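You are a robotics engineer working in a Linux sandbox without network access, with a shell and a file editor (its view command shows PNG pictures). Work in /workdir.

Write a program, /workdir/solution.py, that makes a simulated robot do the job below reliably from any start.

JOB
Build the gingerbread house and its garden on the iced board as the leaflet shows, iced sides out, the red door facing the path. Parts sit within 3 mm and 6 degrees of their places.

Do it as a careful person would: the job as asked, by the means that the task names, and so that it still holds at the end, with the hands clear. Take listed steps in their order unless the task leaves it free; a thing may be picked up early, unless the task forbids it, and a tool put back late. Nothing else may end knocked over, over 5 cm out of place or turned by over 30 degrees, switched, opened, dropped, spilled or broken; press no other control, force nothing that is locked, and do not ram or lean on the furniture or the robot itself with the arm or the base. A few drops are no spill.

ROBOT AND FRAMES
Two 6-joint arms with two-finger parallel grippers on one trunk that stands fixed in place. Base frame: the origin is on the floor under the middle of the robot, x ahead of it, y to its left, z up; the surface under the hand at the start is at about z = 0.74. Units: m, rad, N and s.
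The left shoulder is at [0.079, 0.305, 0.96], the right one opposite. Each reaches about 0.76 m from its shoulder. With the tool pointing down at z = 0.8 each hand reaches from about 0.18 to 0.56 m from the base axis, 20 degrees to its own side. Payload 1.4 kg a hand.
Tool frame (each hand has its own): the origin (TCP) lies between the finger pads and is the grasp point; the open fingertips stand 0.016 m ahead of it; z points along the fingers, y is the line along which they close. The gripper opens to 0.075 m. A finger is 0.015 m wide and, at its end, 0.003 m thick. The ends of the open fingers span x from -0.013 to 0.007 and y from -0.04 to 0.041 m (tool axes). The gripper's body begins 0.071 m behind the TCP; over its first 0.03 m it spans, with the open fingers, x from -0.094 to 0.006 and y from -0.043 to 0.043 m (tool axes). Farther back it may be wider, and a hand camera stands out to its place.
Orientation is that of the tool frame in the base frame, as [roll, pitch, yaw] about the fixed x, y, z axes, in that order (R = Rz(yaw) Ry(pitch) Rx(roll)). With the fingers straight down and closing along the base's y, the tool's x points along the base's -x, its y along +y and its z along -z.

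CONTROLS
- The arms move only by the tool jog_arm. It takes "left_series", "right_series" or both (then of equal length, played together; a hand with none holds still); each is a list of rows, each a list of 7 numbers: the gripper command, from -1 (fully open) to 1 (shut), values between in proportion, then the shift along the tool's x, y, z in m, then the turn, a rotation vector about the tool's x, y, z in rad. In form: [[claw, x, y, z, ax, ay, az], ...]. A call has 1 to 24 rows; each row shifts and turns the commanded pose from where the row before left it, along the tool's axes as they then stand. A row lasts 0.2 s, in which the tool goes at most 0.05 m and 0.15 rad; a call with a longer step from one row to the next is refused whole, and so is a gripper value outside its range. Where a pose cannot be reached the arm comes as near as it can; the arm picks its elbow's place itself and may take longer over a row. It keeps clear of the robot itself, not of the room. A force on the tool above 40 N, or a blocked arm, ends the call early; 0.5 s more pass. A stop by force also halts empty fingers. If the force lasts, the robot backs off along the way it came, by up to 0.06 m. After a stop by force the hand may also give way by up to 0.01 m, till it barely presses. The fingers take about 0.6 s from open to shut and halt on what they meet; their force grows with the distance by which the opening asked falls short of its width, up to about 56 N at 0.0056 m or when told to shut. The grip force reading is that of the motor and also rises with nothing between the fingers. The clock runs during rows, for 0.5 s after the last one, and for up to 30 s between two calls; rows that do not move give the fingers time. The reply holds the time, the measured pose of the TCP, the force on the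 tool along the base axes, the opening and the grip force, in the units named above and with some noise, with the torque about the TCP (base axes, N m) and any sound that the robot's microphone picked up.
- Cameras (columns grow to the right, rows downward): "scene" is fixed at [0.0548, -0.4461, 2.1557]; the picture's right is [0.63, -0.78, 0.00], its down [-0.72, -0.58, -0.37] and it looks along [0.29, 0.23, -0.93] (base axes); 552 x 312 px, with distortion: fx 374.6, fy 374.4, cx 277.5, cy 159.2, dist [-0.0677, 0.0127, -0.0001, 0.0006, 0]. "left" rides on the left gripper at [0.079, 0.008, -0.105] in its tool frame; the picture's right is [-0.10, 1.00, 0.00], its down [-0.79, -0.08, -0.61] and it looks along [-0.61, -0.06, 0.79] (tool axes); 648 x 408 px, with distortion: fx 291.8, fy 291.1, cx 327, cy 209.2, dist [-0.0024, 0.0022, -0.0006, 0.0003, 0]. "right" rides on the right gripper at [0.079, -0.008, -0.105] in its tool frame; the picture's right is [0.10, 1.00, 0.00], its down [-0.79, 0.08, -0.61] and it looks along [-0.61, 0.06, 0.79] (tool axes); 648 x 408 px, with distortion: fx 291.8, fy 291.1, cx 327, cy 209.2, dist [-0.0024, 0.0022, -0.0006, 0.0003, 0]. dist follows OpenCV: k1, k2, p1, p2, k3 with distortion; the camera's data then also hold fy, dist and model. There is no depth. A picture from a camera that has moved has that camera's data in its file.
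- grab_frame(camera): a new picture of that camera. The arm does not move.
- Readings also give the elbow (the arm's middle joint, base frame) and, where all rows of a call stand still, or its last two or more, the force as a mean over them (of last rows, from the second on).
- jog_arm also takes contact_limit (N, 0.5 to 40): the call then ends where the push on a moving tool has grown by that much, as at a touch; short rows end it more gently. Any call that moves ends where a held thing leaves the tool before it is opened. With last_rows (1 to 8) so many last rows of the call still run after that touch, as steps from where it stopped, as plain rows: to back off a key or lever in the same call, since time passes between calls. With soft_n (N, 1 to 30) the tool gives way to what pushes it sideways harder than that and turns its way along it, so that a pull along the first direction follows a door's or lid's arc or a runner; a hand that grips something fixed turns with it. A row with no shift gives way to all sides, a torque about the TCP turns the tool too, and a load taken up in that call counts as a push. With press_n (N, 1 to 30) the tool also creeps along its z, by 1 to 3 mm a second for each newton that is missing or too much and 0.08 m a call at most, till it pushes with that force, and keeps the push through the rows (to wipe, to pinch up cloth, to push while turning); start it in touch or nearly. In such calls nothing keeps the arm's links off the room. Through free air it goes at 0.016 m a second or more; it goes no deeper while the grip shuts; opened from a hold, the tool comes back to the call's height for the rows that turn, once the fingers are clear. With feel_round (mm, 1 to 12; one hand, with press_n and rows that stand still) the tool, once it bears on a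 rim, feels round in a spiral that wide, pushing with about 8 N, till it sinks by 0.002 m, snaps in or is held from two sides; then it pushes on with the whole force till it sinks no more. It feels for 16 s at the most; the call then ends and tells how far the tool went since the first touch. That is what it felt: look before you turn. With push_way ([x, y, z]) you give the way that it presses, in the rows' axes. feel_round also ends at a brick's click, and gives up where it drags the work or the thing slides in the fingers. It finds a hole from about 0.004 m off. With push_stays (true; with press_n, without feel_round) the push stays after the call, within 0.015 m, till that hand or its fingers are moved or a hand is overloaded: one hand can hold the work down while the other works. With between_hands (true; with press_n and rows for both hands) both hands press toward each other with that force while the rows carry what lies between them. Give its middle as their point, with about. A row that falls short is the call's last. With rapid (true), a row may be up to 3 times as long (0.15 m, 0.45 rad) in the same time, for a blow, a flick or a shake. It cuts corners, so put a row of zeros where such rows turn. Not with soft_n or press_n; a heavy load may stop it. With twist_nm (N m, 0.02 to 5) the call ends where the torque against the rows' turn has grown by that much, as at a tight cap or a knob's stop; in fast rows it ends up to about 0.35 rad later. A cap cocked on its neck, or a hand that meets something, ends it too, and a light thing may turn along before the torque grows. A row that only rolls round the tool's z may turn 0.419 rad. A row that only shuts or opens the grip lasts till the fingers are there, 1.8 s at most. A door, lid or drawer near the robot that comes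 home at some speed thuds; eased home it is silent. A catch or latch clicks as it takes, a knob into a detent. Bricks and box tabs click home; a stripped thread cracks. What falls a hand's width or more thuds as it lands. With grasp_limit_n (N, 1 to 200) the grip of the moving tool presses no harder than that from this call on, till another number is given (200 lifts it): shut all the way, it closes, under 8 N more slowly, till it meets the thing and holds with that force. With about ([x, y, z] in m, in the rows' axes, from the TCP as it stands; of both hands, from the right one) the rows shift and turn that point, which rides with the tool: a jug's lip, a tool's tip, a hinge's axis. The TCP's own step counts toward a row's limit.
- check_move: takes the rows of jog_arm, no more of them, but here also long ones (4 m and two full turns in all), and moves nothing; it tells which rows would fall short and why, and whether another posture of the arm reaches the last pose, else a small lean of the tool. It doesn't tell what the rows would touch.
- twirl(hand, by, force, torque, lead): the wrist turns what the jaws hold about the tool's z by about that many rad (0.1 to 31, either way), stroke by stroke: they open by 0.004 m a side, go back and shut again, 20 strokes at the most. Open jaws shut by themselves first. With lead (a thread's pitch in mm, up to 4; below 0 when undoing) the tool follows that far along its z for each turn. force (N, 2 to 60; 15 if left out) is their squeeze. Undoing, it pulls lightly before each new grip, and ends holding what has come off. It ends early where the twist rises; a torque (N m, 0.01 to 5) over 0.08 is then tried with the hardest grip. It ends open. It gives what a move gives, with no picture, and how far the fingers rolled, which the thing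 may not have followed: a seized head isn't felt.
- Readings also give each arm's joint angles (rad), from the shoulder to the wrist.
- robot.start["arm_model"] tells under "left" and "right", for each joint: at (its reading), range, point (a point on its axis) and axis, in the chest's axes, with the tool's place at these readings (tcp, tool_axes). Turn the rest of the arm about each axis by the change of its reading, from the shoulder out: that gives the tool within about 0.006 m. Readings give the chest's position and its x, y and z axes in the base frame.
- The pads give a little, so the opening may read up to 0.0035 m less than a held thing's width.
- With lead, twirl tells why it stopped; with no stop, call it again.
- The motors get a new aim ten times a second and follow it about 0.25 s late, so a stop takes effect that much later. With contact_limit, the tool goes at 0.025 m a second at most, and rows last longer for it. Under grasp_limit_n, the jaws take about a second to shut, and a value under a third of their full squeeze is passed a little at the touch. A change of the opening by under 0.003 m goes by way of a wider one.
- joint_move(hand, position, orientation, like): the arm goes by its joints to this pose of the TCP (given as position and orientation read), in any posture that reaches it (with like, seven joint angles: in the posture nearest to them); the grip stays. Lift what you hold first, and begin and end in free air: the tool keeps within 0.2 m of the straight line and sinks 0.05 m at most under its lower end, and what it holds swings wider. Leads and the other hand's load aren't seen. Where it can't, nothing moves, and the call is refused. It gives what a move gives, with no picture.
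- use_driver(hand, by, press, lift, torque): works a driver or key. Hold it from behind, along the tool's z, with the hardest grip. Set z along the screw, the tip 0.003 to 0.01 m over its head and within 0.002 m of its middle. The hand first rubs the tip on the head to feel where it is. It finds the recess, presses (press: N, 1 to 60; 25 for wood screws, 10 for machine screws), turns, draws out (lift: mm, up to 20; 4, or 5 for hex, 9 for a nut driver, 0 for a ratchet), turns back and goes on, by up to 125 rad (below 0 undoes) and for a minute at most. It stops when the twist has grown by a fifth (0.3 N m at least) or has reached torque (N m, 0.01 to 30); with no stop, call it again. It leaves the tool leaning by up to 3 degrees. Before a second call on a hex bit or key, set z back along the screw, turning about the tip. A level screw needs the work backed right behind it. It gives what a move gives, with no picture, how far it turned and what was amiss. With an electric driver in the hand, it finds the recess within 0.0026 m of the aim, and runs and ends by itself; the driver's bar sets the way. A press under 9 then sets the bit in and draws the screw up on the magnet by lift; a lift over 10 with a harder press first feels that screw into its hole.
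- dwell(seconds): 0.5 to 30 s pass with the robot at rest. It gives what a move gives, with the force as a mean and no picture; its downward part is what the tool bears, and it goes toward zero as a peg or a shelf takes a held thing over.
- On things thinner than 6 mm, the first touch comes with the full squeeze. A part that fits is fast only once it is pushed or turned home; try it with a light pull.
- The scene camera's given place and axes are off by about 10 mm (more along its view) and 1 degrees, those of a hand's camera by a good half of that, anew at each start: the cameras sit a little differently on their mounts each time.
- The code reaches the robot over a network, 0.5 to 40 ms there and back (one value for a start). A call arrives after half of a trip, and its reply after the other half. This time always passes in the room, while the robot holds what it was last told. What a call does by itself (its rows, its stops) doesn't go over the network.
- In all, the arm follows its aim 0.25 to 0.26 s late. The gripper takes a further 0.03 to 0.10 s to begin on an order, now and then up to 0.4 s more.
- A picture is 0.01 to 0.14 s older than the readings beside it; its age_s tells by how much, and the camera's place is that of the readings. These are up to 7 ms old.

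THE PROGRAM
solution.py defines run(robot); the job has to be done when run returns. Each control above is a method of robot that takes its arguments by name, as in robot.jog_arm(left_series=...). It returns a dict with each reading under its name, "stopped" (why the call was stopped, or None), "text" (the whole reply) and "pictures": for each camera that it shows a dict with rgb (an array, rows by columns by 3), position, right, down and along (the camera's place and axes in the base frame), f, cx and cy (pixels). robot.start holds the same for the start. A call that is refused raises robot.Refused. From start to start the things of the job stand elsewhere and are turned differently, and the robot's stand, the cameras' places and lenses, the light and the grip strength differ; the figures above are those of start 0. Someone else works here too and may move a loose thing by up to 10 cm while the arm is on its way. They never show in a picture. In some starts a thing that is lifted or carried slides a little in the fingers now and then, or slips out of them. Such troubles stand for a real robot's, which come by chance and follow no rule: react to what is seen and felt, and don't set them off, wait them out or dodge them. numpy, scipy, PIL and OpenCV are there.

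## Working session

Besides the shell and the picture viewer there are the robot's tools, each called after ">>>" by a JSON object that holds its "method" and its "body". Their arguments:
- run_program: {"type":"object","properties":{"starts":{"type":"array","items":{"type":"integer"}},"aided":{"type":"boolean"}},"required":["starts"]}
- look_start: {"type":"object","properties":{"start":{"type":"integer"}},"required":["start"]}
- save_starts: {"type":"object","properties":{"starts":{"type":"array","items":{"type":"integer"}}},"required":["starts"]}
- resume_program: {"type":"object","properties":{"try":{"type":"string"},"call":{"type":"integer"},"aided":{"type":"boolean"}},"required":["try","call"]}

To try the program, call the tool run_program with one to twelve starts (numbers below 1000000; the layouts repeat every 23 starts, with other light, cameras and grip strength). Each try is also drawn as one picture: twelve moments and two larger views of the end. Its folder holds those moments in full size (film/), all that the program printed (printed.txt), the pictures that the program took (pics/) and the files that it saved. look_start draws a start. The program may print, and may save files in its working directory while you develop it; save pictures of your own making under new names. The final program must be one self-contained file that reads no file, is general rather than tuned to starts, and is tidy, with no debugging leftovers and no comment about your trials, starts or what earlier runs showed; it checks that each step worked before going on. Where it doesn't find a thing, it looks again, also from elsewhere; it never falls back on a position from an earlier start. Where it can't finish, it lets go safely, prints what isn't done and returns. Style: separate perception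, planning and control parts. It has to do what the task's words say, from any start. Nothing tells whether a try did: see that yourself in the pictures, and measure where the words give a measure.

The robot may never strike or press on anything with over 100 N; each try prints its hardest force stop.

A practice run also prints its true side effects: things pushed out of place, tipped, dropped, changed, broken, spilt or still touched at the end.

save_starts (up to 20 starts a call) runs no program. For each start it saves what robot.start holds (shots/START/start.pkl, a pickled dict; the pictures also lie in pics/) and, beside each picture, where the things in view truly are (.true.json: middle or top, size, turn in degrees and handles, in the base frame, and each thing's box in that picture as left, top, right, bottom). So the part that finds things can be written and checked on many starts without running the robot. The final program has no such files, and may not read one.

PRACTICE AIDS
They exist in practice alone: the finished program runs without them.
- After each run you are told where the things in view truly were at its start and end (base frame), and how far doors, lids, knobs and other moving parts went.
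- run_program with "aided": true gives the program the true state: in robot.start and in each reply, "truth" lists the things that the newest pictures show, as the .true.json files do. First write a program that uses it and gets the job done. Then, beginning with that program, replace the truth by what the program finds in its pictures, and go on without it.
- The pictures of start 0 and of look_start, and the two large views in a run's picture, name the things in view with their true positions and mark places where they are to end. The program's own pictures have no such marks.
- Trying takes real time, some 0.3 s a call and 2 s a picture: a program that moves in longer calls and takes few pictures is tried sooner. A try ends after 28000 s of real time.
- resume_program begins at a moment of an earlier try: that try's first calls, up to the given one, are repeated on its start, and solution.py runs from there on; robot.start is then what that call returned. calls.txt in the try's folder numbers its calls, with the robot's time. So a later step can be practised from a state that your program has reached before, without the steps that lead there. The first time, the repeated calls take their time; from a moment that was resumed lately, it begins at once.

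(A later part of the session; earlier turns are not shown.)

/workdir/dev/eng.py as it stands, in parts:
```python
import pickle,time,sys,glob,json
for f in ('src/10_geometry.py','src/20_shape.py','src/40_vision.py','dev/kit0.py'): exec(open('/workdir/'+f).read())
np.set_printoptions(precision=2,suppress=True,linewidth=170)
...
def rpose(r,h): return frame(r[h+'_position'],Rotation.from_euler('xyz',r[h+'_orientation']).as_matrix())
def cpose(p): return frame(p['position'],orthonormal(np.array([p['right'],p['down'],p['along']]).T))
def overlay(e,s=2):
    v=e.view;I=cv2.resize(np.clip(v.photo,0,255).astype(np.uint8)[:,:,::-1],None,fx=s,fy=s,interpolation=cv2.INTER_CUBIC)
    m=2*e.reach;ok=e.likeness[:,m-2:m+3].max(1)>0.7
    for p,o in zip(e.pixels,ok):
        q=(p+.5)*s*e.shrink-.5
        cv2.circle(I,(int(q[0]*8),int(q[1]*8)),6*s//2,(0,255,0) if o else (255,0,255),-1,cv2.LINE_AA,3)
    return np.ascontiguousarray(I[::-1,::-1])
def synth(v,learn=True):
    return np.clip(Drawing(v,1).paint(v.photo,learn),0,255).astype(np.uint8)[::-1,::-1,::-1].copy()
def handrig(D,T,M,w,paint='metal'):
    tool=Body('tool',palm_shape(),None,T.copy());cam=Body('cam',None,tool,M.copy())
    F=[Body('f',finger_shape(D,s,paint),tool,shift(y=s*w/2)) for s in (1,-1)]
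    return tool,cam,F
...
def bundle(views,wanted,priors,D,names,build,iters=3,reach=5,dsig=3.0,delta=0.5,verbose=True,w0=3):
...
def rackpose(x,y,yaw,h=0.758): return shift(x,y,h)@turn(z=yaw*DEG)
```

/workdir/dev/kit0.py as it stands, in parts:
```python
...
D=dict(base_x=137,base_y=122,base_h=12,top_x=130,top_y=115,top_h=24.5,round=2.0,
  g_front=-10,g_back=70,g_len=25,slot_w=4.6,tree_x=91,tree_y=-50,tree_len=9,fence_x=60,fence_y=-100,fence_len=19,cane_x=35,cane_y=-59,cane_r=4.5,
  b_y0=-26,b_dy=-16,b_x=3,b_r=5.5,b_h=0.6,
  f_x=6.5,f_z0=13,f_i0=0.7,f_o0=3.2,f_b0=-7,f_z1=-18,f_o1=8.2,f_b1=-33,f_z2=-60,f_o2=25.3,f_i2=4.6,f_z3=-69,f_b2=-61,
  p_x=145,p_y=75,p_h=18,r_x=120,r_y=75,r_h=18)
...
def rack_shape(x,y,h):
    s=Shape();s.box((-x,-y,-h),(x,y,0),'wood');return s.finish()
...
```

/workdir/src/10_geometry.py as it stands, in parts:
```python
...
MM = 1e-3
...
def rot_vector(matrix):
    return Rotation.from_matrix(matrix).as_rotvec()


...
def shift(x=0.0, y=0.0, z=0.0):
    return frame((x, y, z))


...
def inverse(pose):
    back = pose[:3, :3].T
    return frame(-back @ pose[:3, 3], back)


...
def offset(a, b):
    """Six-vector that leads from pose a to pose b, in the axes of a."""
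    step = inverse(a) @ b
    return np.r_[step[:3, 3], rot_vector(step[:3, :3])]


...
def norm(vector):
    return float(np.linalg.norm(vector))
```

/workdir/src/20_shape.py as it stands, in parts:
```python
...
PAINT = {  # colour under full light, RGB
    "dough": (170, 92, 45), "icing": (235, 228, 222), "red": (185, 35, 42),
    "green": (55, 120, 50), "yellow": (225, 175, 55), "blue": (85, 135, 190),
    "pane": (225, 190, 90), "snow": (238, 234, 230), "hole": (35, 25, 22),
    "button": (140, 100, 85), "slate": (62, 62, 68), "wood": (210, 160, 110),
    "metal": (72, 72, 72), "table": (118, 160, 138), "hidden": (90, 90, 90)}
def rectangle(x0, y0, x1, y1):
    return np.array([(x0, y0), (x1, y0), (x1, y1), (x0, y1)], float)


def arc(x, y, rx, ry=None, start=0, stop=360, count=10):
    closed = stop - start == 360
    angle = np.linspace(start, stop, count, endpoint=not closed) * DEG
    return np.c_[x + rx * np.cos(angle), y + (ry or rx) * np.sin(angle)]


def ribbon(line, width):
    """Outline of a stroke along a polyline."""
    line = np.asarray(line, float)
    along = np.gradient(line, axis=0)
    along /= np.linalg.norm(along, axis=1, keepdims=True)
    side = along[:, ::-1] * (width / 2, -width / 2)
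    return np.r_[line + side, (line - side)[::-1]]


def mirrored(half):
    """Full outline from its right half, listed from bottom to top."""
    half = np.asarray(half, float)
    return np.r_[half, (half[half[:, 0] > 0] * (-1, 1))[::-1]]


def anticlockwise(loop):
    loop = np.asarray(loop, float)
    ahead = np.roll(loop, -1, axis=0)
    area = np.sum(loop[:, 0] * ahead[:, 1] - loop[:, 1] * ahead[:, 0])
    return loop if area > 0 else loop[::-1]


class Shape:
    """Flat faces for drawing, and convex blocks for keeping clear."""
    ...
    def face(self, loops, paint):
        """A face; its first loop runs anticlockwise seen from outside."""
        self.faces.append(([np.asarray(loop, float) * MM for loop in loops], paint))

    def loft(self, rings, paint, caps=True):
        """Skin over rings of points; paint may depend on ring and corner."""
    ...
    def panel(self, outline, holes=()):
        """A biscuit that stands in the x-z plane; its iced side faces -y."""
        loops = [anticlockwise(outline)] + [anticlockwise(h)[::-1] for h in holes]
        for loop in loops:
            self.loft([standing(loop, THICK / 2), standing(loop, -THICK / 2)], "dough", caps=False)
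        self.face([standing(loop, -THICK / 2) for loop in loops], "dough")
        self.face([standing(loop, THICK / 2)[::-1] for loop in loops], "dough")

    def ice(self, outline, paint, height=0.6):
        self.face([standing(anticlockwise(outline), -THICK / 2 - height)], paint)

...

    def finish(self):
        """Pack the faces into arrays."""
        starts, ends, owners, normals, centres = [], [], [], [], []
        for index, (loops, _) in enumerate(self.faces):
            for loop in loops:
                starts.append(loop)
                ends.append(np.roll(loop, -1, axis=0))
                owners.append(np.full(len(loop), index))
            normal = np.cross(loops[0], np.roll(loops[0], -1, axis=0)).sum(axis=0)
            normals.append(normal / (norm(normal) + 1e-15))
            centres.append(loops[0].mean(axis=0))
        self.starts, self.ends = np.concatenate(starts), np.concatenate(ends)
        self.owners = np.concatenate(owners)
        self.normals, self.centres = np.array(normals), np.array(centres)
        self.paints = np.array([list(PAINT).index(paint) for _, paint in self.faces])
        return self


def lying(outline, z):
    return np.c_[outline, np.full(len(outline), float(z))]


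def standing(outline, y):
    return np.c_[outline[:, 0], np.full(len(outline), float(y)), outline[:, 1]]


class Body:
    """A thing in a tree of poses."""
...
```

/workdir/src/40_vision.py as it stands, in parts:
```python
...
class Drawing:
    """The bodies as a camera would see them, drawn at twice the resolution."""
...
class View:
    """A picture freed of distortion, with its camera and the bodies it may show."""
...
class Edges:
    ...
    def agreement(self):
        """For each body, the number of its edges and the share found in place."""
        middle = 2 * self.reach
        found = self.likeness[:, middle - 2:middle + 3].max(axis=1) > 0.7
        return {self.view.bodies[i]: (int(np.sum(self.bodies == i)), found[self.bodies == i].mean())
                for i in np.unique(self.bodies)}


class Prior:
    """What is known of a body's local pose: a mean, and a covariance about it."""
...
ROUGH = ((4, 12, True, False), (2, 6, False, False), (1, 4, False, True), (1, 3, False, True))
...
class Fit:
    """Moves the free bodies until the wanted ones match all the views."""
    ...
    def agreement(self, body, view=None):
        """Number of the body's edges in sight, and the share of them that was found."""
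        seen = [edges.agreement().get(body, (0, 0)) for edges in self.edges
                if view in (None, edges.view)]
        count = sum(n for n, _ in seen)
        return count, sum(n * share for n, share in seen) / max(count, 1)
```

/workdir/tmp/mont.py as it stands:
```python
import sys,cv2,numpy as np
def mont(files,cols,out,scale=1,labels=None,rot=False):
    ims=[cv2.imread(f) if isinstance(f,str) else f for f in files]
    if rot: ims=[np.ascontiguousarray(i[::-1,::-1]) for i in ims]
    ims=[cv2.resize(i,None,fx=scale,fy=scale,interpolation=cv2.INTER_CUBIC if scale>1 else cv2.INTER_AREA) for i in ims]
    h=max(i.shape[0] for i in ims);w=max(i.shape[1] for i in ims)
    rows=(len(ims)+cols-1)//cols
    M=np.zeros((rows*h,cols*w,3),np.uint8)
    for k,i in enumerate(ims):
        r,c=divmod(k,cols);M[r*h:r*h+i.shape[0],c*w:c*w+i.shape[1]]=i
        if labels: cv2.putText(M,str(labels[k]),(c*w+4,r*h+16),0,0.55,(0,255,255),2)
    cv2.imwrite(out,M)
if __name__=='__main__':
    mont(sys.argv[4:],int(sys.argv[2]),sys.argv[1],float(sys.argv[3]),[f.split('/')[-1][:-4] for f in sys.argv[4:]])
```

View /workdir/tmp/c.png

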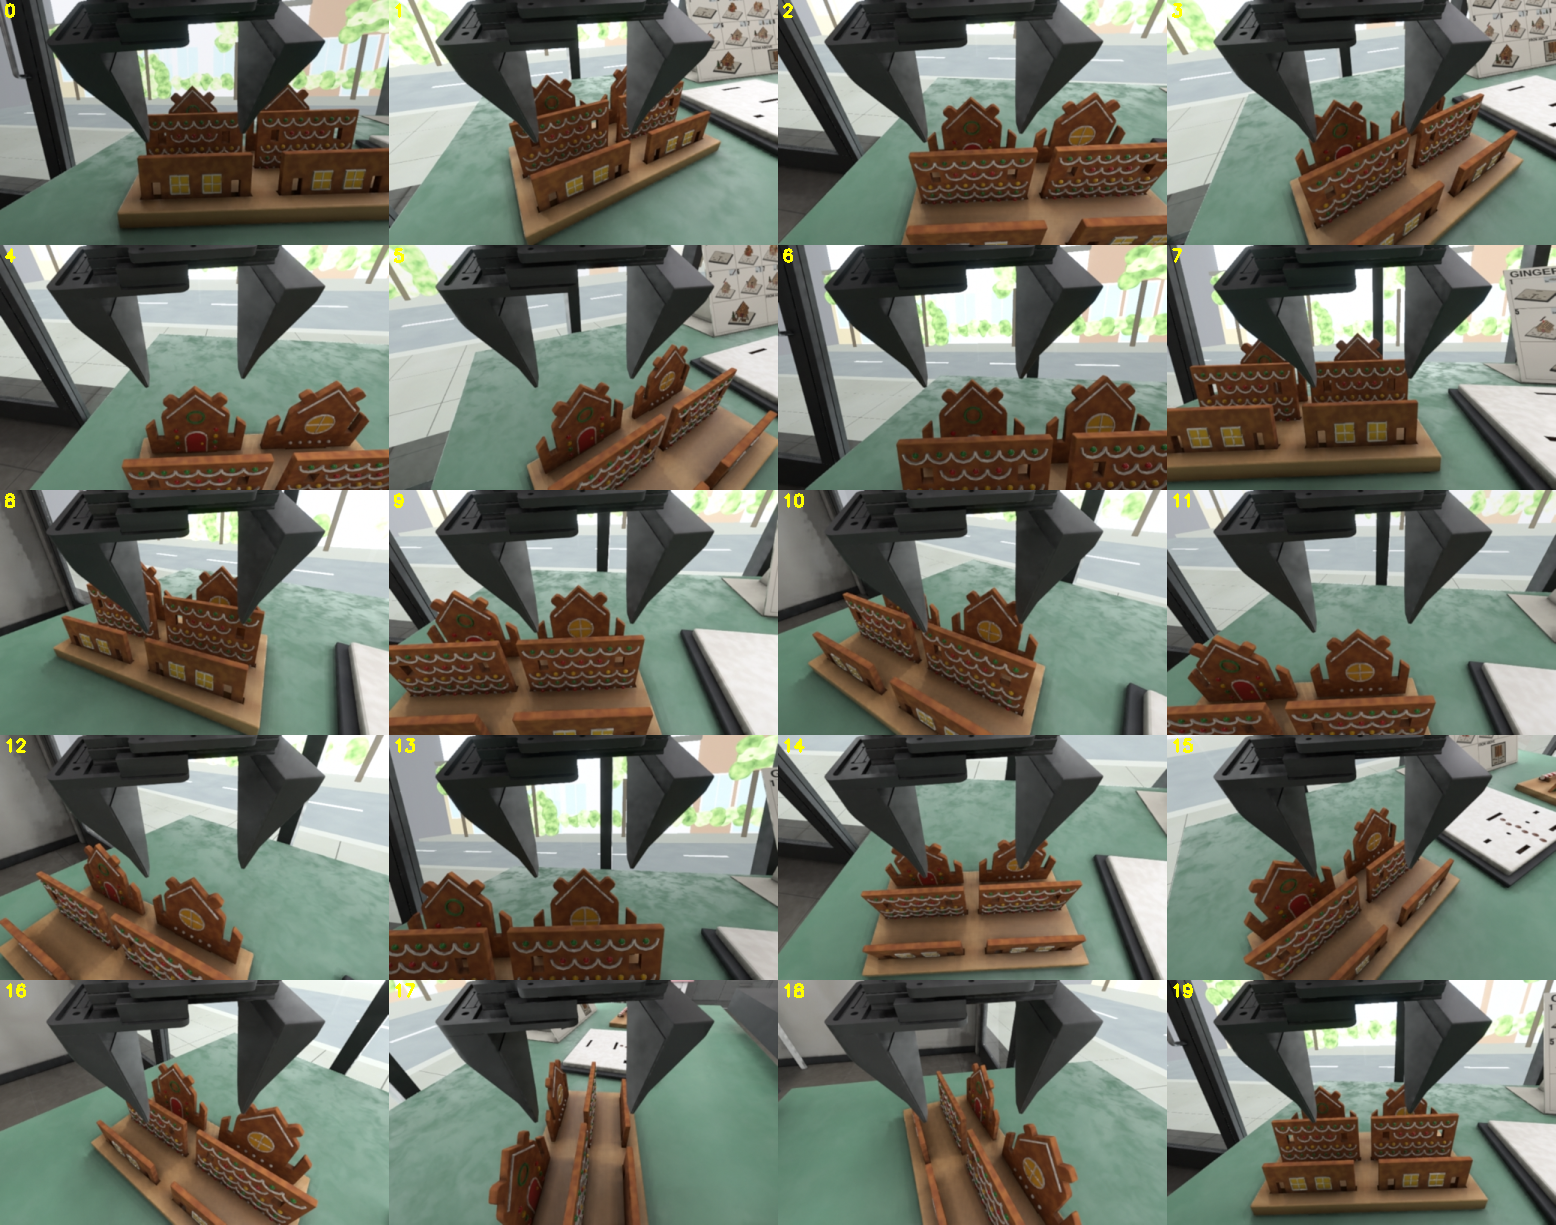

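View /workdir/tmp/b.png

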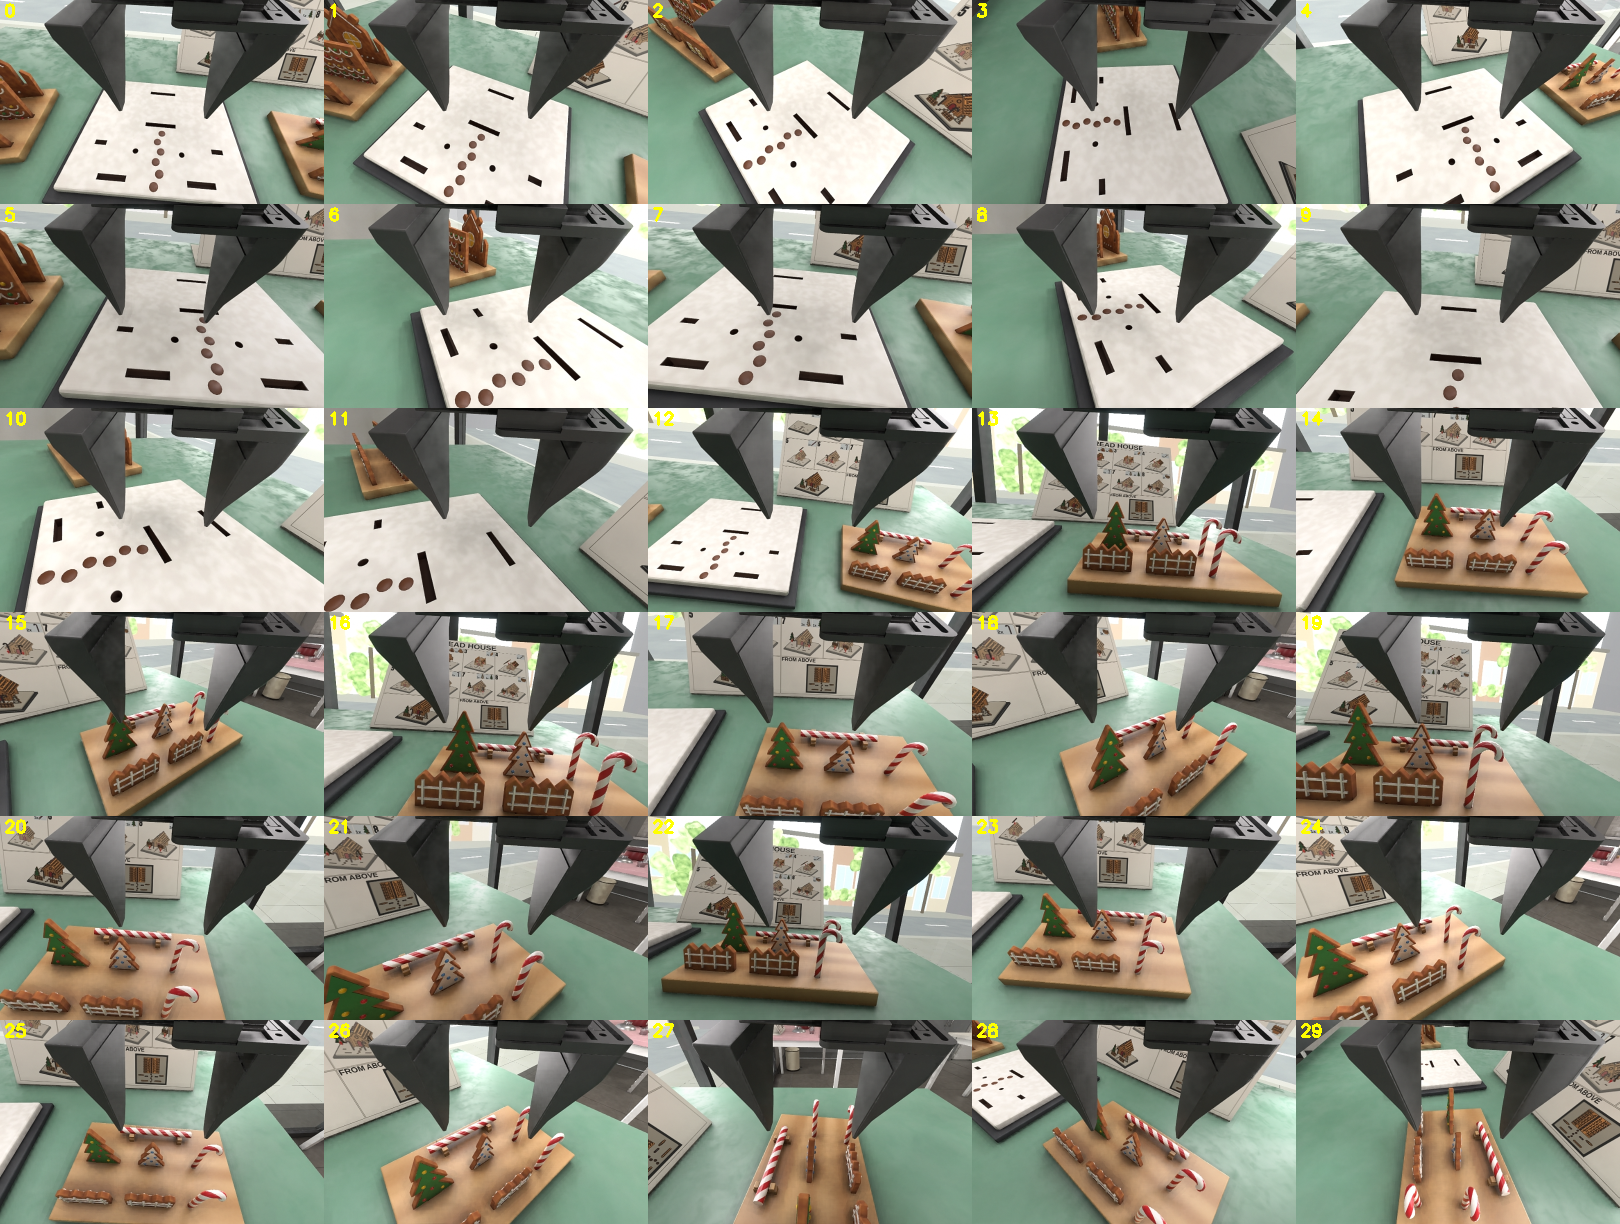

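```bash
cd /workdir; python3 - <<'EOF'
s=open('src/20_shape.py').read()
a=s.index('    def ice(self');b=s.index('    def finish')
s=s[:a]+'''    def ice(self, outline, paint, height=0.4):
        """A flat patch of icing on a biscuit."""
        self.face([standing(anticlockwise(outline), -THICK / 2 - height)], paint)

    def pipe(self, line, width, height, paint="icing"):
        """A raised line of icing on a biscuit."""
        count = len(line)
        foot = standing(ribbon(line, width), -THICK / 2)
        crest = standing(ribbon(line, 0.55 * width), -THICK / 2 - height)
        rings = [(foot[-1 - i], crest[-1 - i], crest[i], foot[i]) for i in range(count)]
        for near, far in zip(rings, rings[1:]):
            for i in range(3):
                self.face([[near[i], near[i + 1], far[i + 1], far[i]]], paint)

    def sweet(self, x, z, paint, radius, height):
        """A round sweet on a biscuit."""
        self.loft([standing(arc(x, z, r * radius, count=8), -THICK / 2 - h * height)
                   for r, h in ((1.03, 0), (0.9, 0.55), (0.5, 0.95))], paint)

'''+s[b:]
s=s.replace('''    along = np.gradient(line, axis=0)
    along /= np.linalg.norm(along, axis=1, keepdims=True)
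    side = along[:, ::-1] * (width / 2, -width / 2)
''','''    steps = np.diff(line, axis=0)
    steps /= np.linalg.norm(steps, axis=1, keepdims=True)
    along = (np.r_[steps[:1], steps] + np.r_[steps, steps[-1:]]) / 2
    along /= np.sum(along ** 2, axis=1, keepdims=True)
    side = along[:, ::-1] * (width / 2, -width / 2)
''')
open('src/20_shape.py','w').write(s)
EOF
cat > dev/kit1.py <<'EOF'
D.update(THICK=7.0,pw=2.5,ph=1.3,sr=2.7,sh=2.0,
 # gable (origin at shoulder line)
 G_w=58,G_apex=107,G_n0=37.5,G_n1=46,G_nz=29,G_ten=25,G_td=12,G_tab=31,G_tw=7,G_tw2=6,G_th=10,G_tk=6,
 G_lx=32,G_lz=68,G_la=100,G_dw=13,G_dz=29,G_wz=66,G_wr=8.6,G_sx=23.5,G_s0=8,G_sd=12,G_kx=7,G_kz=17,
 G_oz=46,G_or=16.3,G_dotz=11,G_dotx=12,
 # wall (origin at the bottom)
 W_w=56,W_h=58,W_n0=35.5,W_n1=44.5,W_nz=32,W_cx=16.2,W_cz=28,W_a=8.7,W_b=10,W_pw=2,
 # roof (origin at the bottom)
 R_w=62,R_h=88,R_x0=35.5,R_x1=45,R_z0=50,R_z1=66,R_p=19.2,R_r=9.2,R_rz=8.5,R_a0=78.5,R_a1=61.5,R_a2=43.5,R_a3=28.5,R_a4=14.5,R_s=-1.5,
 T_w0=26,T_x1=11,T_z1=29,T_w1=19,T_x2=7,T_z2=54,T_w2=12.5,T_h=77,T_in=2,T_ten=8,T_td=12,
 S_w0=21,S_x1=8.5,S_z1=21.5,S_w1=15.5,S_x2=5.5,S_z2=40,S_w2=10,S_h=57,
 F_w=30,F_z=25,F_h=32,F_r0=8,F_r1=19,F_rx=27,F_p0=2,F_p1=26,F_px=7.5,F_ten=18,
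 C_r=4,C_R=10.5,C_z=50.5,C_end=47,C_p=18,C_ph=0,K_r=5.5,K_l=60,K_p=18.5,K_ph=0,
 cr_x=42,cr_l=3,cr_w=8,cr_h=11)
for i,(x,z) in enumerate(((0,60),(6,40),(-6.5,36),(0,23),(10.5,11),(-12,9))): D['T_dx%d'%i]=x;D['T_dz%d'%i]=z
for i,(x,z) in enumerate(((0,44),(5,29),(-5,26),(0,17),(9,8),(-9,6))): D['S_dx%d'%i]=x;D['S_dz%d'%i]=z
class NS:
    def __init__(s,D): s.__dict__=D
def gable_shape(D,door):
    d=NS(D);s=Shape();A=d.G_apex;c=0.5**0.5
    P=lambda u,h:(c*(u+h),A+c*(h-u))
    half=[(d.G_ten,-d.G_td),(d.G_ten,0),(d.G_w,0),(d.G_w,A-d.G_w),(d.G_n1,A-d.G_n1),(d.G_n1,d.G_nz),(d.G_n0,d.G_nz),(d.G_n0,A-d.G_n0),
      P(d.G_tab+d.G_tw,0),P(d.G_tab+d.G_tw,d.G_tk),P(d.G_tab+d.G_tw2,d.G_th),P(d.G_tab-d.G_tw2,d.G_th),P(d.G_tab-d.G_tw,d.G_tk),P(d.G_tab-d.G_tw,0),(0,A)]
    s.panel(mirrored(half))
    s.pipe([(-d.G_lx,d.G_lz),(0,d.G_la),(d.G_lx,d.G_lz)],d.pw,d.ph)
    if door:
        o=np.r_[[(d.G_dw,0)],arc(0,d.G_dz,d.G_dw,None,0,180,9),[(-d.G_dw,0)]]
        s.ice(o,'red');s.pipe(o,d.W_pw,d.ph)
        s.pipe(arc(0,d.G_wz,d.G_wr,None,0,359.9,13),3.2,d.ph+.3,'green')
        for k,p in enumerate(('red','green','yellow','red')):
            for x in (-1,1): s.sweet(x*d.G_sx,d.G_s0+k*d.G_sd,p,d.sr,d.sh)
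        s.sweet(d.G_kx,d.G_kz,'yellow',2,d.sh)
    else:
        s.ice(arc(0,d.G_oz,d.G_or,count=18),'pane');s.pipe(arc(0,d.G_oz,d.G_or,None,0,359.9,19),d.W_pw,d.ph)
        s.pipe([(-d.G_or,d.G_oz),(d.G_or,d.G_oz)],d.W_pw,d.ph);s.pipe([(0,d.G_oz-d.G_or),(0,d.G_oz+d.G_or)],d.W_pw,d.ph)
        for k in range(-2,3): s.sweet(k*d.G_dotx,d.G_dotz,'icing',d.sr,d.sh)
    return s.finish()
def wall_shape(D):
    d=NS(D);s=Shape()
    s.panel(mirrored([(d.W_n0,0),(d.W_n0,d.W_nz),(d.W_n1,d.W_nz),(d.W_n1,0),(d.W_w,0),(d.W_w,d.W_h)]))
    for x in (-d.W_cx,d.W_cx):
        s.ice(rectangle(x-d.W_a,d.W_cz-d.W_b,x+d.W_a,d.W_cz+d.W_b),'pane')
        for k in (-1,0,1):
            s.pipe([(x+k*d.W_a,d.W_cz-d.W_b-.7),(x+k*d.W_a,d.W_cz+d.W_b+.7)],d.W_pw,d.ph)
            s.pipe([(x-d.W_a-.7,d.W_cz+k*d.W_b),(x+d.W_a+.7,d.W_cz+k*d.W_b)],d.W_pw,d.ph)
    return s.finish()
def roof_shape(D):
    d=NS(D);s=Shape()
    s.panel(rectangle(-d.R_w,0,d.R_w,d.R_h),[rectangle(k*d.R_x0,d.R_z0,k*d.R_x1,d.R_z1) for k in (-1,1)])
    for i,p in enumerate(('green','red','yellow','green','red')):
        z=D['R_a%d'%i]
        for k in ((-1,0,1) if i==1 else np.arange(6)-2.5):
            s.pipe(arc(k*d.R_p,z,d.R_r,d.R_rz,180,360,7),d.pw,d.ph);s.sweet(k*d.R_p,z+d.R_s,p,d.sr,d.sh)
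    return s.finish()
def inset(loop,by):
    loop=anticlockwise(loop);n=len(loop)
    return ribbon(np.r_[loop[-1:],loop,loop[:1]],2*by)[n+2:][::-1][1:-1]
def tree_shape(D,k):
    g=lambda n:D[k+'_'+n];s=Shape()
    crown=[(g('w0'),0),(g('x1'),g('z1')),(g('w1'),g('z1')),(g('x2'),g('z2')),(g('w2'),g('z2')),(0,g('h'))]
    s.panel(mirrored([(D['T_ten'],-D['T_td']),(D['T_ten'],0)]+crown))
    s.ice(inset(mirrored(crown),D['T_in']),'green' if k=='T' else 'icing')
    for i,p in enumerate(('yellow','red','yellow','red','yellow','red')): s.sweet(g('dx%d'%i),g('dz%d'%i),p if k=='T' else 'blue',D['T_sr'],D['sh'])
    return s.finish()
D['T_sr']=2.2
def fence_shape(D):
    d=NS(D);s=Shape();w=d.F_w
    s.panel(mirrored([(d.F_ten,-d.T_td),(d.F_ten,0),(w,0),(w,d.F_z),(.75*w,d.F_h),(.5*w,d.F_z),(.25*w,d.F_h),(0,d.F_z)]))
    for z in (d.F_r0,d.F_r1): s.pipe([(-d.F_rx,z),(d.F_rx,z)],d.pw,d.ph)
    for k in (-3,-1,1,3): s.pipe([(k*d.F_px,d.F_p0),(k*d.F_px,d.F_p1)],d.W_pw,d.ph)
    return s.finish()
def candy(s,path,radius,pitch,phase,sides=10):
    "path(t)->(centre, normal) in the x-z plane; helical stripes"
    length=path(None);n=int(round(length/(pitch/sides*2)))
    rings=[]
    for t in np.linspace(0,length,n+1):
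        c,nx=path(t);a=2*np.pi*(np.arange(sides)/sides+(t+phase)/pitch*HAND)
        rings.append(c+radius*1.016*(np.cos(a)[:,None]*nx+np.sin(a)[:,None]*(0,1,0)))
    for lo,hi in zip(rings,rings[1:]):
        for i in range(sides):
            j=(i+1)%sides;p='red' if i<sides//2 else 'icing'
            s.face([[lo[i],lo[j],hi[j]]],p);s.face([[lo[i],hi[j],hi[i]]],p)
    s.face([rings[0][::-1]],'icing');s.face([rings[-1]],'icing')
HAND=1
def cane_shape(D):
    d=NS(D);s=Shape();L=d.C_z+12
    def path(t):
        if t is None: return L+np.pi*d.C_R+d.C_z-d.C_end
        a=np.clip((t-L)/d.C_R,0,np.pi);nx=np.array([np.cos(a),0,-np.sin(a)])
        return np.array([d.C_R,0,d.C_z+min(t-L,0)-max(t-L-np.pi*d.C_R,0)])-d.C_R*nx,nx
    candy(s,path,d.C_r,d.C_p,d.C_ph);return s.finish()
def stick_shape(D):
    d=NS(D);s=Shape()
    candy(s,lambda t:2*d.K_l if t is None else (np.array([t-d.K_l,0,0]),np.array([0,0,-1.])),d.K_r,d.K_p,d.K_ph);return s.finish()
EOF
cat >> dev/eng.py <<'EOF'
exec(open('/workdir/dev/kit1.py').read())
import os
if os.path.exists('/workdir/dev/D.json'): D.update(json.load(open('/workdir/dev/D.json')))
def saveD(names):
    p='/workdir/dev/D.json';J=json.load(open(p)) if os.path.exists(p) else {}
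    J.update({n:float(D[n]) for n in names});json.dump(J,open(p,'w'))
EOF
cat > tmp/t.py <<'EOF'
exec(open('/workdir/dev/eng.py').read())
pics=[r['pictures']['left'] for r in pickle.load(open('runs/005_start2/log.pkl','rb')) if 'left' in r['pictures']]
rack=Body('rack',rack_shape(145,75,18),None,rackpose(.475,.254,-79))
B=lambda n,x,y,z:Body(n,None,rack,shift(x*MM,y*MM,z*MM))
P=[B('door',-71.2,54,1),B('win',71.2,54,1),B('w1',-71.2,-54,-12),B('w2',71.2,-54,-12),B('r1',-71.2,0,-12),B('r2',71.2,0,-12)]
def build(D):
    global THICK
    THICK=D['THICK']
    P[0].shape=gable_shape(D,1);P[1].shape=gable_shape(D,0);P[2].shape=P[3].shape=wall_shape(D);P[4].shape=P[5].shape=roof_shape(D)
    rack.shape=rack_shape(D['p_x'],D['p_y'],D['p_h'])
t=time.time();build(D);print(time.time()-t,[len(p.shape.faces) for p in P])
st=pickle.load(open('shots/2/start.pkl','rb'));M0=inverse(rpose(st,'left'))@cpose(st['pictures']['left'])
V={};O=[];pri={}
for k in range(20):
    p=pics[k];T=cpose(p)@inverse(M0)
    tool,cam,F=handrig(D,T,M0,0.075,'hidden')
    v=View(p,cam,[rack,tool]+F+P)
    pr={tool:Prior(T,[.005]*3+[.04]*3)};t=time.time()
    f=Fit([v],[rack]+P,pr,ROUGH);print(k,offset(T,tool.local)*1e3,np.array([f.agreement(b)[1] for b in [rack]+P]),time.time()-t);V[k]=v;pri.update(pr)
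    if k in (4,9,17): O+=[overlay(f.edges[0],1),synth(v)]
mont(O,2,'tmp/b.png',1.2)
pickle.dump({k:V[k].camera.parent.local for k in V},open('tmp/lp.pkl','wb'))
EOF
python3 tmp/t.py
```

```text
0.062152862548828125 [266, 188, 52, 52, 986, 986]
0 [ -0.27   2.79  -4.27 -20.42 -27.92 -68.1 ] [0.6  0.95 0.99 0.85 0.84 0.88 0.95] 0.21009254455566406
1 [  2.07   1.58  -3.43 -31.1  -23.93 -57.52] [0.54 0.83 0.95 0.82 0.88 0.9  0.86] 0.14802002906799316
2 [  0.81   2.23  -3.6  -24.53 -26.87 -66.16] [0.39 0.87 0.9  0.7  0.73 0.96 0.91] 0.13612794876098633
3 [  1.86   0.18  -3.64 -34.15 -18.67 -59.65] [0.46 0.77 0.89 0.76 0.76 0.93 0.9 ] 0.13393354415893555
4 [  0.38   1.77  -3.47 -24.66 -23.94 -65.96] [0.41 0.85 0.86 0.   0.   0.84 0.91] 0.12636756896972656
5 [  1.31  -0.36  -3.26 -33.42 -16.38 -59.51] [0.22 0.78 0.88 0.5  0.63 0.81 0.88] 0.1284635066986084
6 [  0.31   2.04  -4.84 -21.76 -27.6  -68.35] [0.4  0.83 0.87 0.   0.   0.85 0.85] 0.12110447883605957
7 [  0.66   2.24  -4.31 -20.68 -31.59 -67.5 ] [0.6  0.89 0.88 0.89 0.84 0.93 0.9 ] 0.13148021697998047
8 [  1.6    0.35  -3.25 -10.93 -35.57 -66.26] [0.47 0.79 0.98 0.89 0.83 0.88 0.94] 0.13205862045288086
9 [  2.22  -0.62  -3.79 -23.83 -30.71 -61.81] [0.45 0.88 0.89 0.86 0.82 0.92 0.96] 0.1394059658050537
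10 [  0.13   1.18  -2.78 -11.88 -30.91 -69.08] [0.39 0.66 0.88 0.84 0.84 0.89 0.95] 0.14727210998535156
11 [  2.28  -1.43  -3.62 -23.68 -27.4  -61.48] [0.09 0.76 0.82 0.   0.   0.77 0.88] 0.13280653953552246
12 [  0.04   0.94  -2.92 -11.84 -26.65 -67.99] [0.15 0.73 0.91 0.82 0.   0.84 0.92] 0.1268775463104248
13 [  1.29   1.17  -5.18 -20.58 -29.9  -68.45] [0.67 0.78 0.84 0.   0.   0.85 0.85] 0.13325786590576172
14 [  1.57   0.24  -1.94 -29.66 -31.6  -60.05] [0.11 0.7  0.9  0.68 0.83 0.91 0.96] 0.146681547164917
15 [  2.59  -0.35  -2.79 -43.53 -15.55 -62.25] [0.1  0.78 0.9  0.6  0.8  0.94 0.94] 0.14458298683166504
16 [ -0.73   1.35  -2.23  -9.69 -28.66 -67.56] [0.14 0.85 0.95 0.9  0.84 0.86 0.95] 0.1476430892944336
17 [  2.53  -0.93  -3.02 -37.55   4.71 -57.23] [0.12 0.72 0.9  0.76 0.85 0.72 0.76] 0.11969876289367676
18 [ -1.39   0.05  -2.57   0.55 -20.42 -70.03] [0.16 0.76 0.91 0.57 0.78 0.88 0.93] 0.12848567962646484
19 [  1.06   2.66  -3.59 -23.48 -32.39 -68.41] [0.54 0.85 1.   0.86 0.91 0.97 0.97] 0.14251279830932617
```

View /workdir/tmp/b.png

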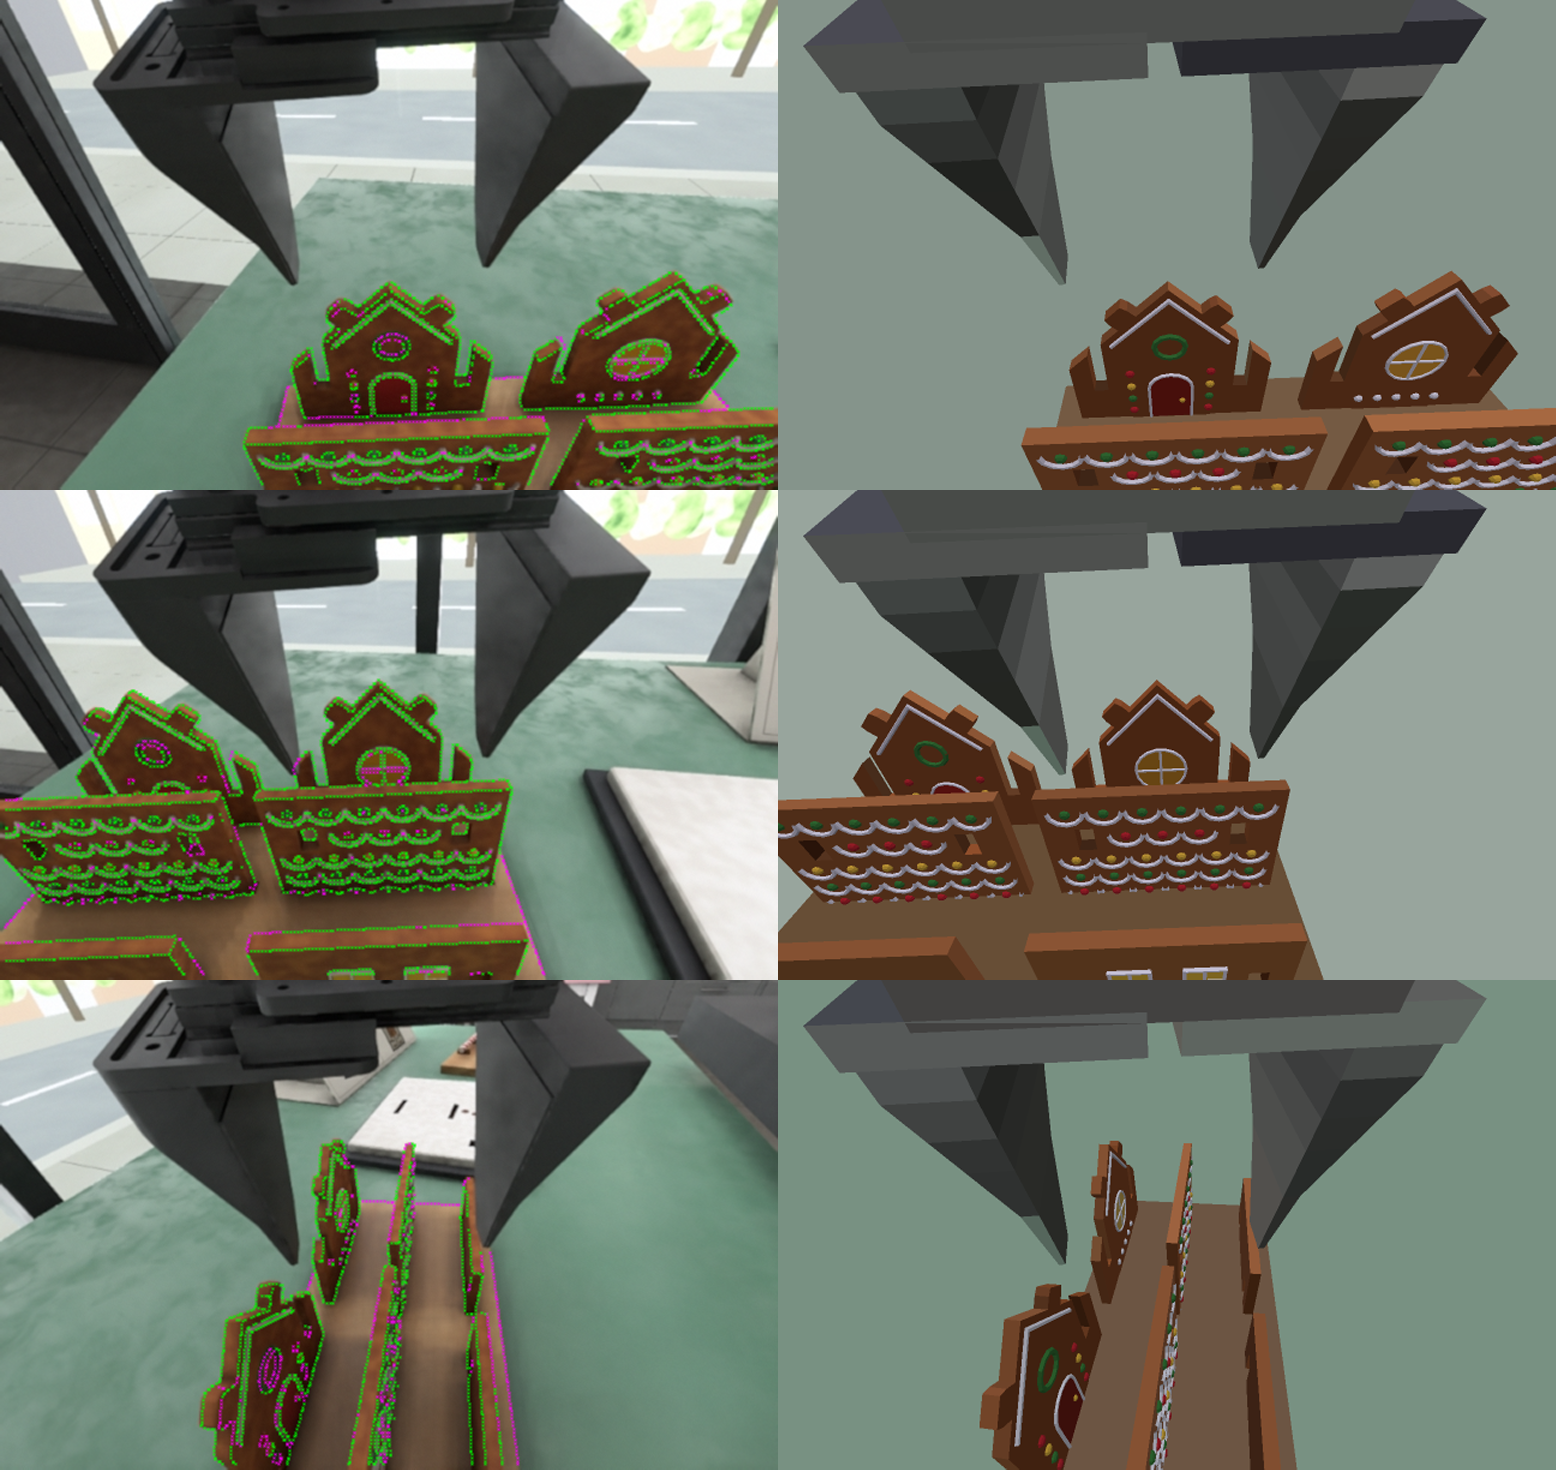

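```bash
cd /workdir; cat >> dev/kit1.py <<'EOF'
def rack_shape(x,y,h,r=2.0):
    s=Shape();R=lambda i:rectangle(-x+i,-y+i,x-i,y-i)
    s.loft([lying(R(0),-h),lying(R(0),-r),lying(R(r),0)],'wood');return s.finish()
D.update(p_r=2,r_r=2)
EOF
cat > tmp/t2.py <<'EOF'
exec(open('/workdir/dev/eng.py').read())
pics=[r['pictures']['left'] for r in pickle.load(open('runs/005_start2/log.pkl','rb')) if 'left' in r['pictures']]
rack=Body('rack',None,None,rackpose(.475,.254,-79))
B=lambda n,x,y,z:Body(n,None,rack,shift(x*MM,y*MM,z*MM))
P=[B('door',-71.2,54,1),B('win',71.2,54,1),B('w1',-71.2,-54,-12),B('w2',71.2,-54,-12),B('r1',-71.2,0,-12),B('r2',71.2,0,-12)]
def build(D):
    global THICK
    THICK=D['THICK']
    P[0].shape=gable_shape(D,1);P[1].shape=gable_shape(D,0);P[2].shape=P[3].shape=wall_shape(D);P[4].shape=P[5].shape=roof_shape(D)
    rack.shape=rack_shape(D['p_x'],D['p_y'],D['p_h'],D['p_r'])
build(D)
st=pickle.load(open('shots/2/start.pkl','rb'));M0=inverse(rpose(st,'left'))@cpose(st['pictures']['left'])
LP=pickle.load(open('tmp/lp.pkl','rb'))
V=[];pri={}
for k in (0,1,3,4,5,7,8,9,11,12,14,15,16,17,18,19):
    p=pics[k];T=LP[k]
    tool,cam,F=handrig(D,T,M0,0.075,'hidden')
    V.append(View(p,cam,[rack,tool]+F+P));pri[tool]=Prior(T,[.005]*3+[.04]*3)
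for b in P: pri[b]=Prior(b.local,[.0005,.0005,.0005,.02,.003,.005])
names='THICK pw ph sr sh G_apex G_w G_n0 G_n1 G_nz G_tab G_tw G_tw2 G_th G_lx G_lz G_la G_dw G_dz G_wz G_wr G_sx G_s0 G_sd G_kx G_kz G_oz G_or G_dotz G_dotx W_w W_n0 W_n1 W_nz W_cx W_cz W_a W_b W_pw R_x0 R_x1 R_z0 R_z1 R_p R_r R_rz R_a0 R_a1 R_a2 R_a3 R_a4 R_s p_x p_y p_h p_r'.split()
E=bundle(V,[rack]+P,pri,D,names,build,iters=3,reach=6,dsig=2,delta=0.4)
saveD(names)
for b in P: print(b.name,b.local[:3,3]*1e3,rot_vector(b.local[:3,:3])*1e3)
mont([overlay(E[k],2) for k in (3,6)]+[cv2.resize(synth(V[k]),None,fx=2,fy=2) for k in (3,6)],2,'tmp/b.png',0.65)
# colours
acc={}
for v in V:
    d=Drawing(v,1);f=d.faces.astype(np.float32);k=np.ones((3,3),np.uint8)
    pm=d.paints[d.faces].astype(np.float32);ins=(cv2.erode(pm,k)==cv2.dilate(pm,k))[::2,::2]
    fa=d.faces[::2,::2][ins];li=np.interp(d.rises,(-1,0,1),(0.35,0.62,1.0))[fa];ph=v.photo[ins]/li[:,None]
    for i,n in enumerate(PAINT): acc.setdefault(n,[]).append(ph[d.paints[fa]==i])
for n in acc:
    a=np.concatenate(acc[n])
    if len(a): print(n,len(a),np.median(a,0))
EOF
time python3 tmp/t2.py
```

```text
it 0 n 41205 inl 0.77 rms 0.293
it 1 n 41564 inl 0.79 rms 0.268
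it 2 n 41639 inl 0.80 rms 0.263
THICK=6.68(0.01), pw=1.62(0.04), ph=1.60(0.02), sr=2.37(0.02), sh=2.23(0.05), G_apex=107.82(0.06), G_w=57.76(0.04), G_n0=37.45(0.03), G_n1=47.13(0.04), G_nz=28.78(0.09), G_tab=30.59(0.04), G_tw=6.55(0.04), G_tw2=5.32(0.07), G_th=11.53(0.04), G_lx=31.41(0.13), G_lz=69.30(0.14), G_la=100.48(0.07), G_dw=13.01(0.06), G_dz=29.90(0.13), G_wz=68.35(0.09), G_wr=9.04(0.05), G_sx=23.47(0.14), G_s0=9.97(0.33), G_sd=11.90(0.16), G_kx=7.05(0.39), G_kz=19.34(0.42), G_oz=48.05(0.07), G_or=16.08(0.04), G_dotz=13.74(0.13), G_dotx=12.11(0.07), W_w=55.90(0.03), W_n0=35.64(0.06), W_n1=44.93(0.05), W_nz=31.49(0.11), W_cx=16.14(0.03), W_cz=28.01(0.04), W_a=8.88(0.03), W_b=9.83(0.03), W_pw=2.07(0.06), R_x0=35.23(0.05), R_x1=45.33(0.05), R_z0=49.20(0.06), R_z1=65.57(0.12), R_p=19.16(0.01), R_r=9.86(0.02), R_rz=10.03(0.04), R_a0=79.69(0.04), R_a1=62.56(0.04), R_a2=44.53(0.04), R_a3=29.63(0.05), R_a4=15.19(0.11), R_s=-2.23(0.05), p_x=145.07(0.13), p_y=72.89(0.05), p_h=22.39(0.13), p_r=1.77(0.02)
door [-71.31  56.24   1.1 ] [ 6.76  0.4  -2.48]
win [71.65 56.05  0.9 ] [7.65 1.41 0.27]
w1 [-71.69 -52.27 -12.19] [ 5.81  1.21 -1.3 ]
w2 [ 71.29 -52.53 -12.36] [ 6.42  1.48 -0.72]
r1 [-71.39   2.07 -11.46] [ 7.67 -0.33 -2.25]
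r2 [ 71.53   1.84 -11.63] [ 7.57  1.94 -0.75]
dough 495583 [122.9   71.24  38.84]
icing 42933 [132.57 116.78 100.8 ]
red 8528 [103.52  25.89  19.42]
green 7759 [55.15 74.95 37.44]
yellow 2807 [126.28  92.24  32.91]
pane 9094 [174.78 131.05  37.22]
wood 313767 [110.94  86.48  61.02]
table 2222788 [123.51 151.69 135.19]
hidden 975648 [86.69 90.   86.78]<string>:219: RuntimeWarning: invalid value encountered in divide

real	2m5.066s
user	2m5.825s
sys	0m6.908s
```

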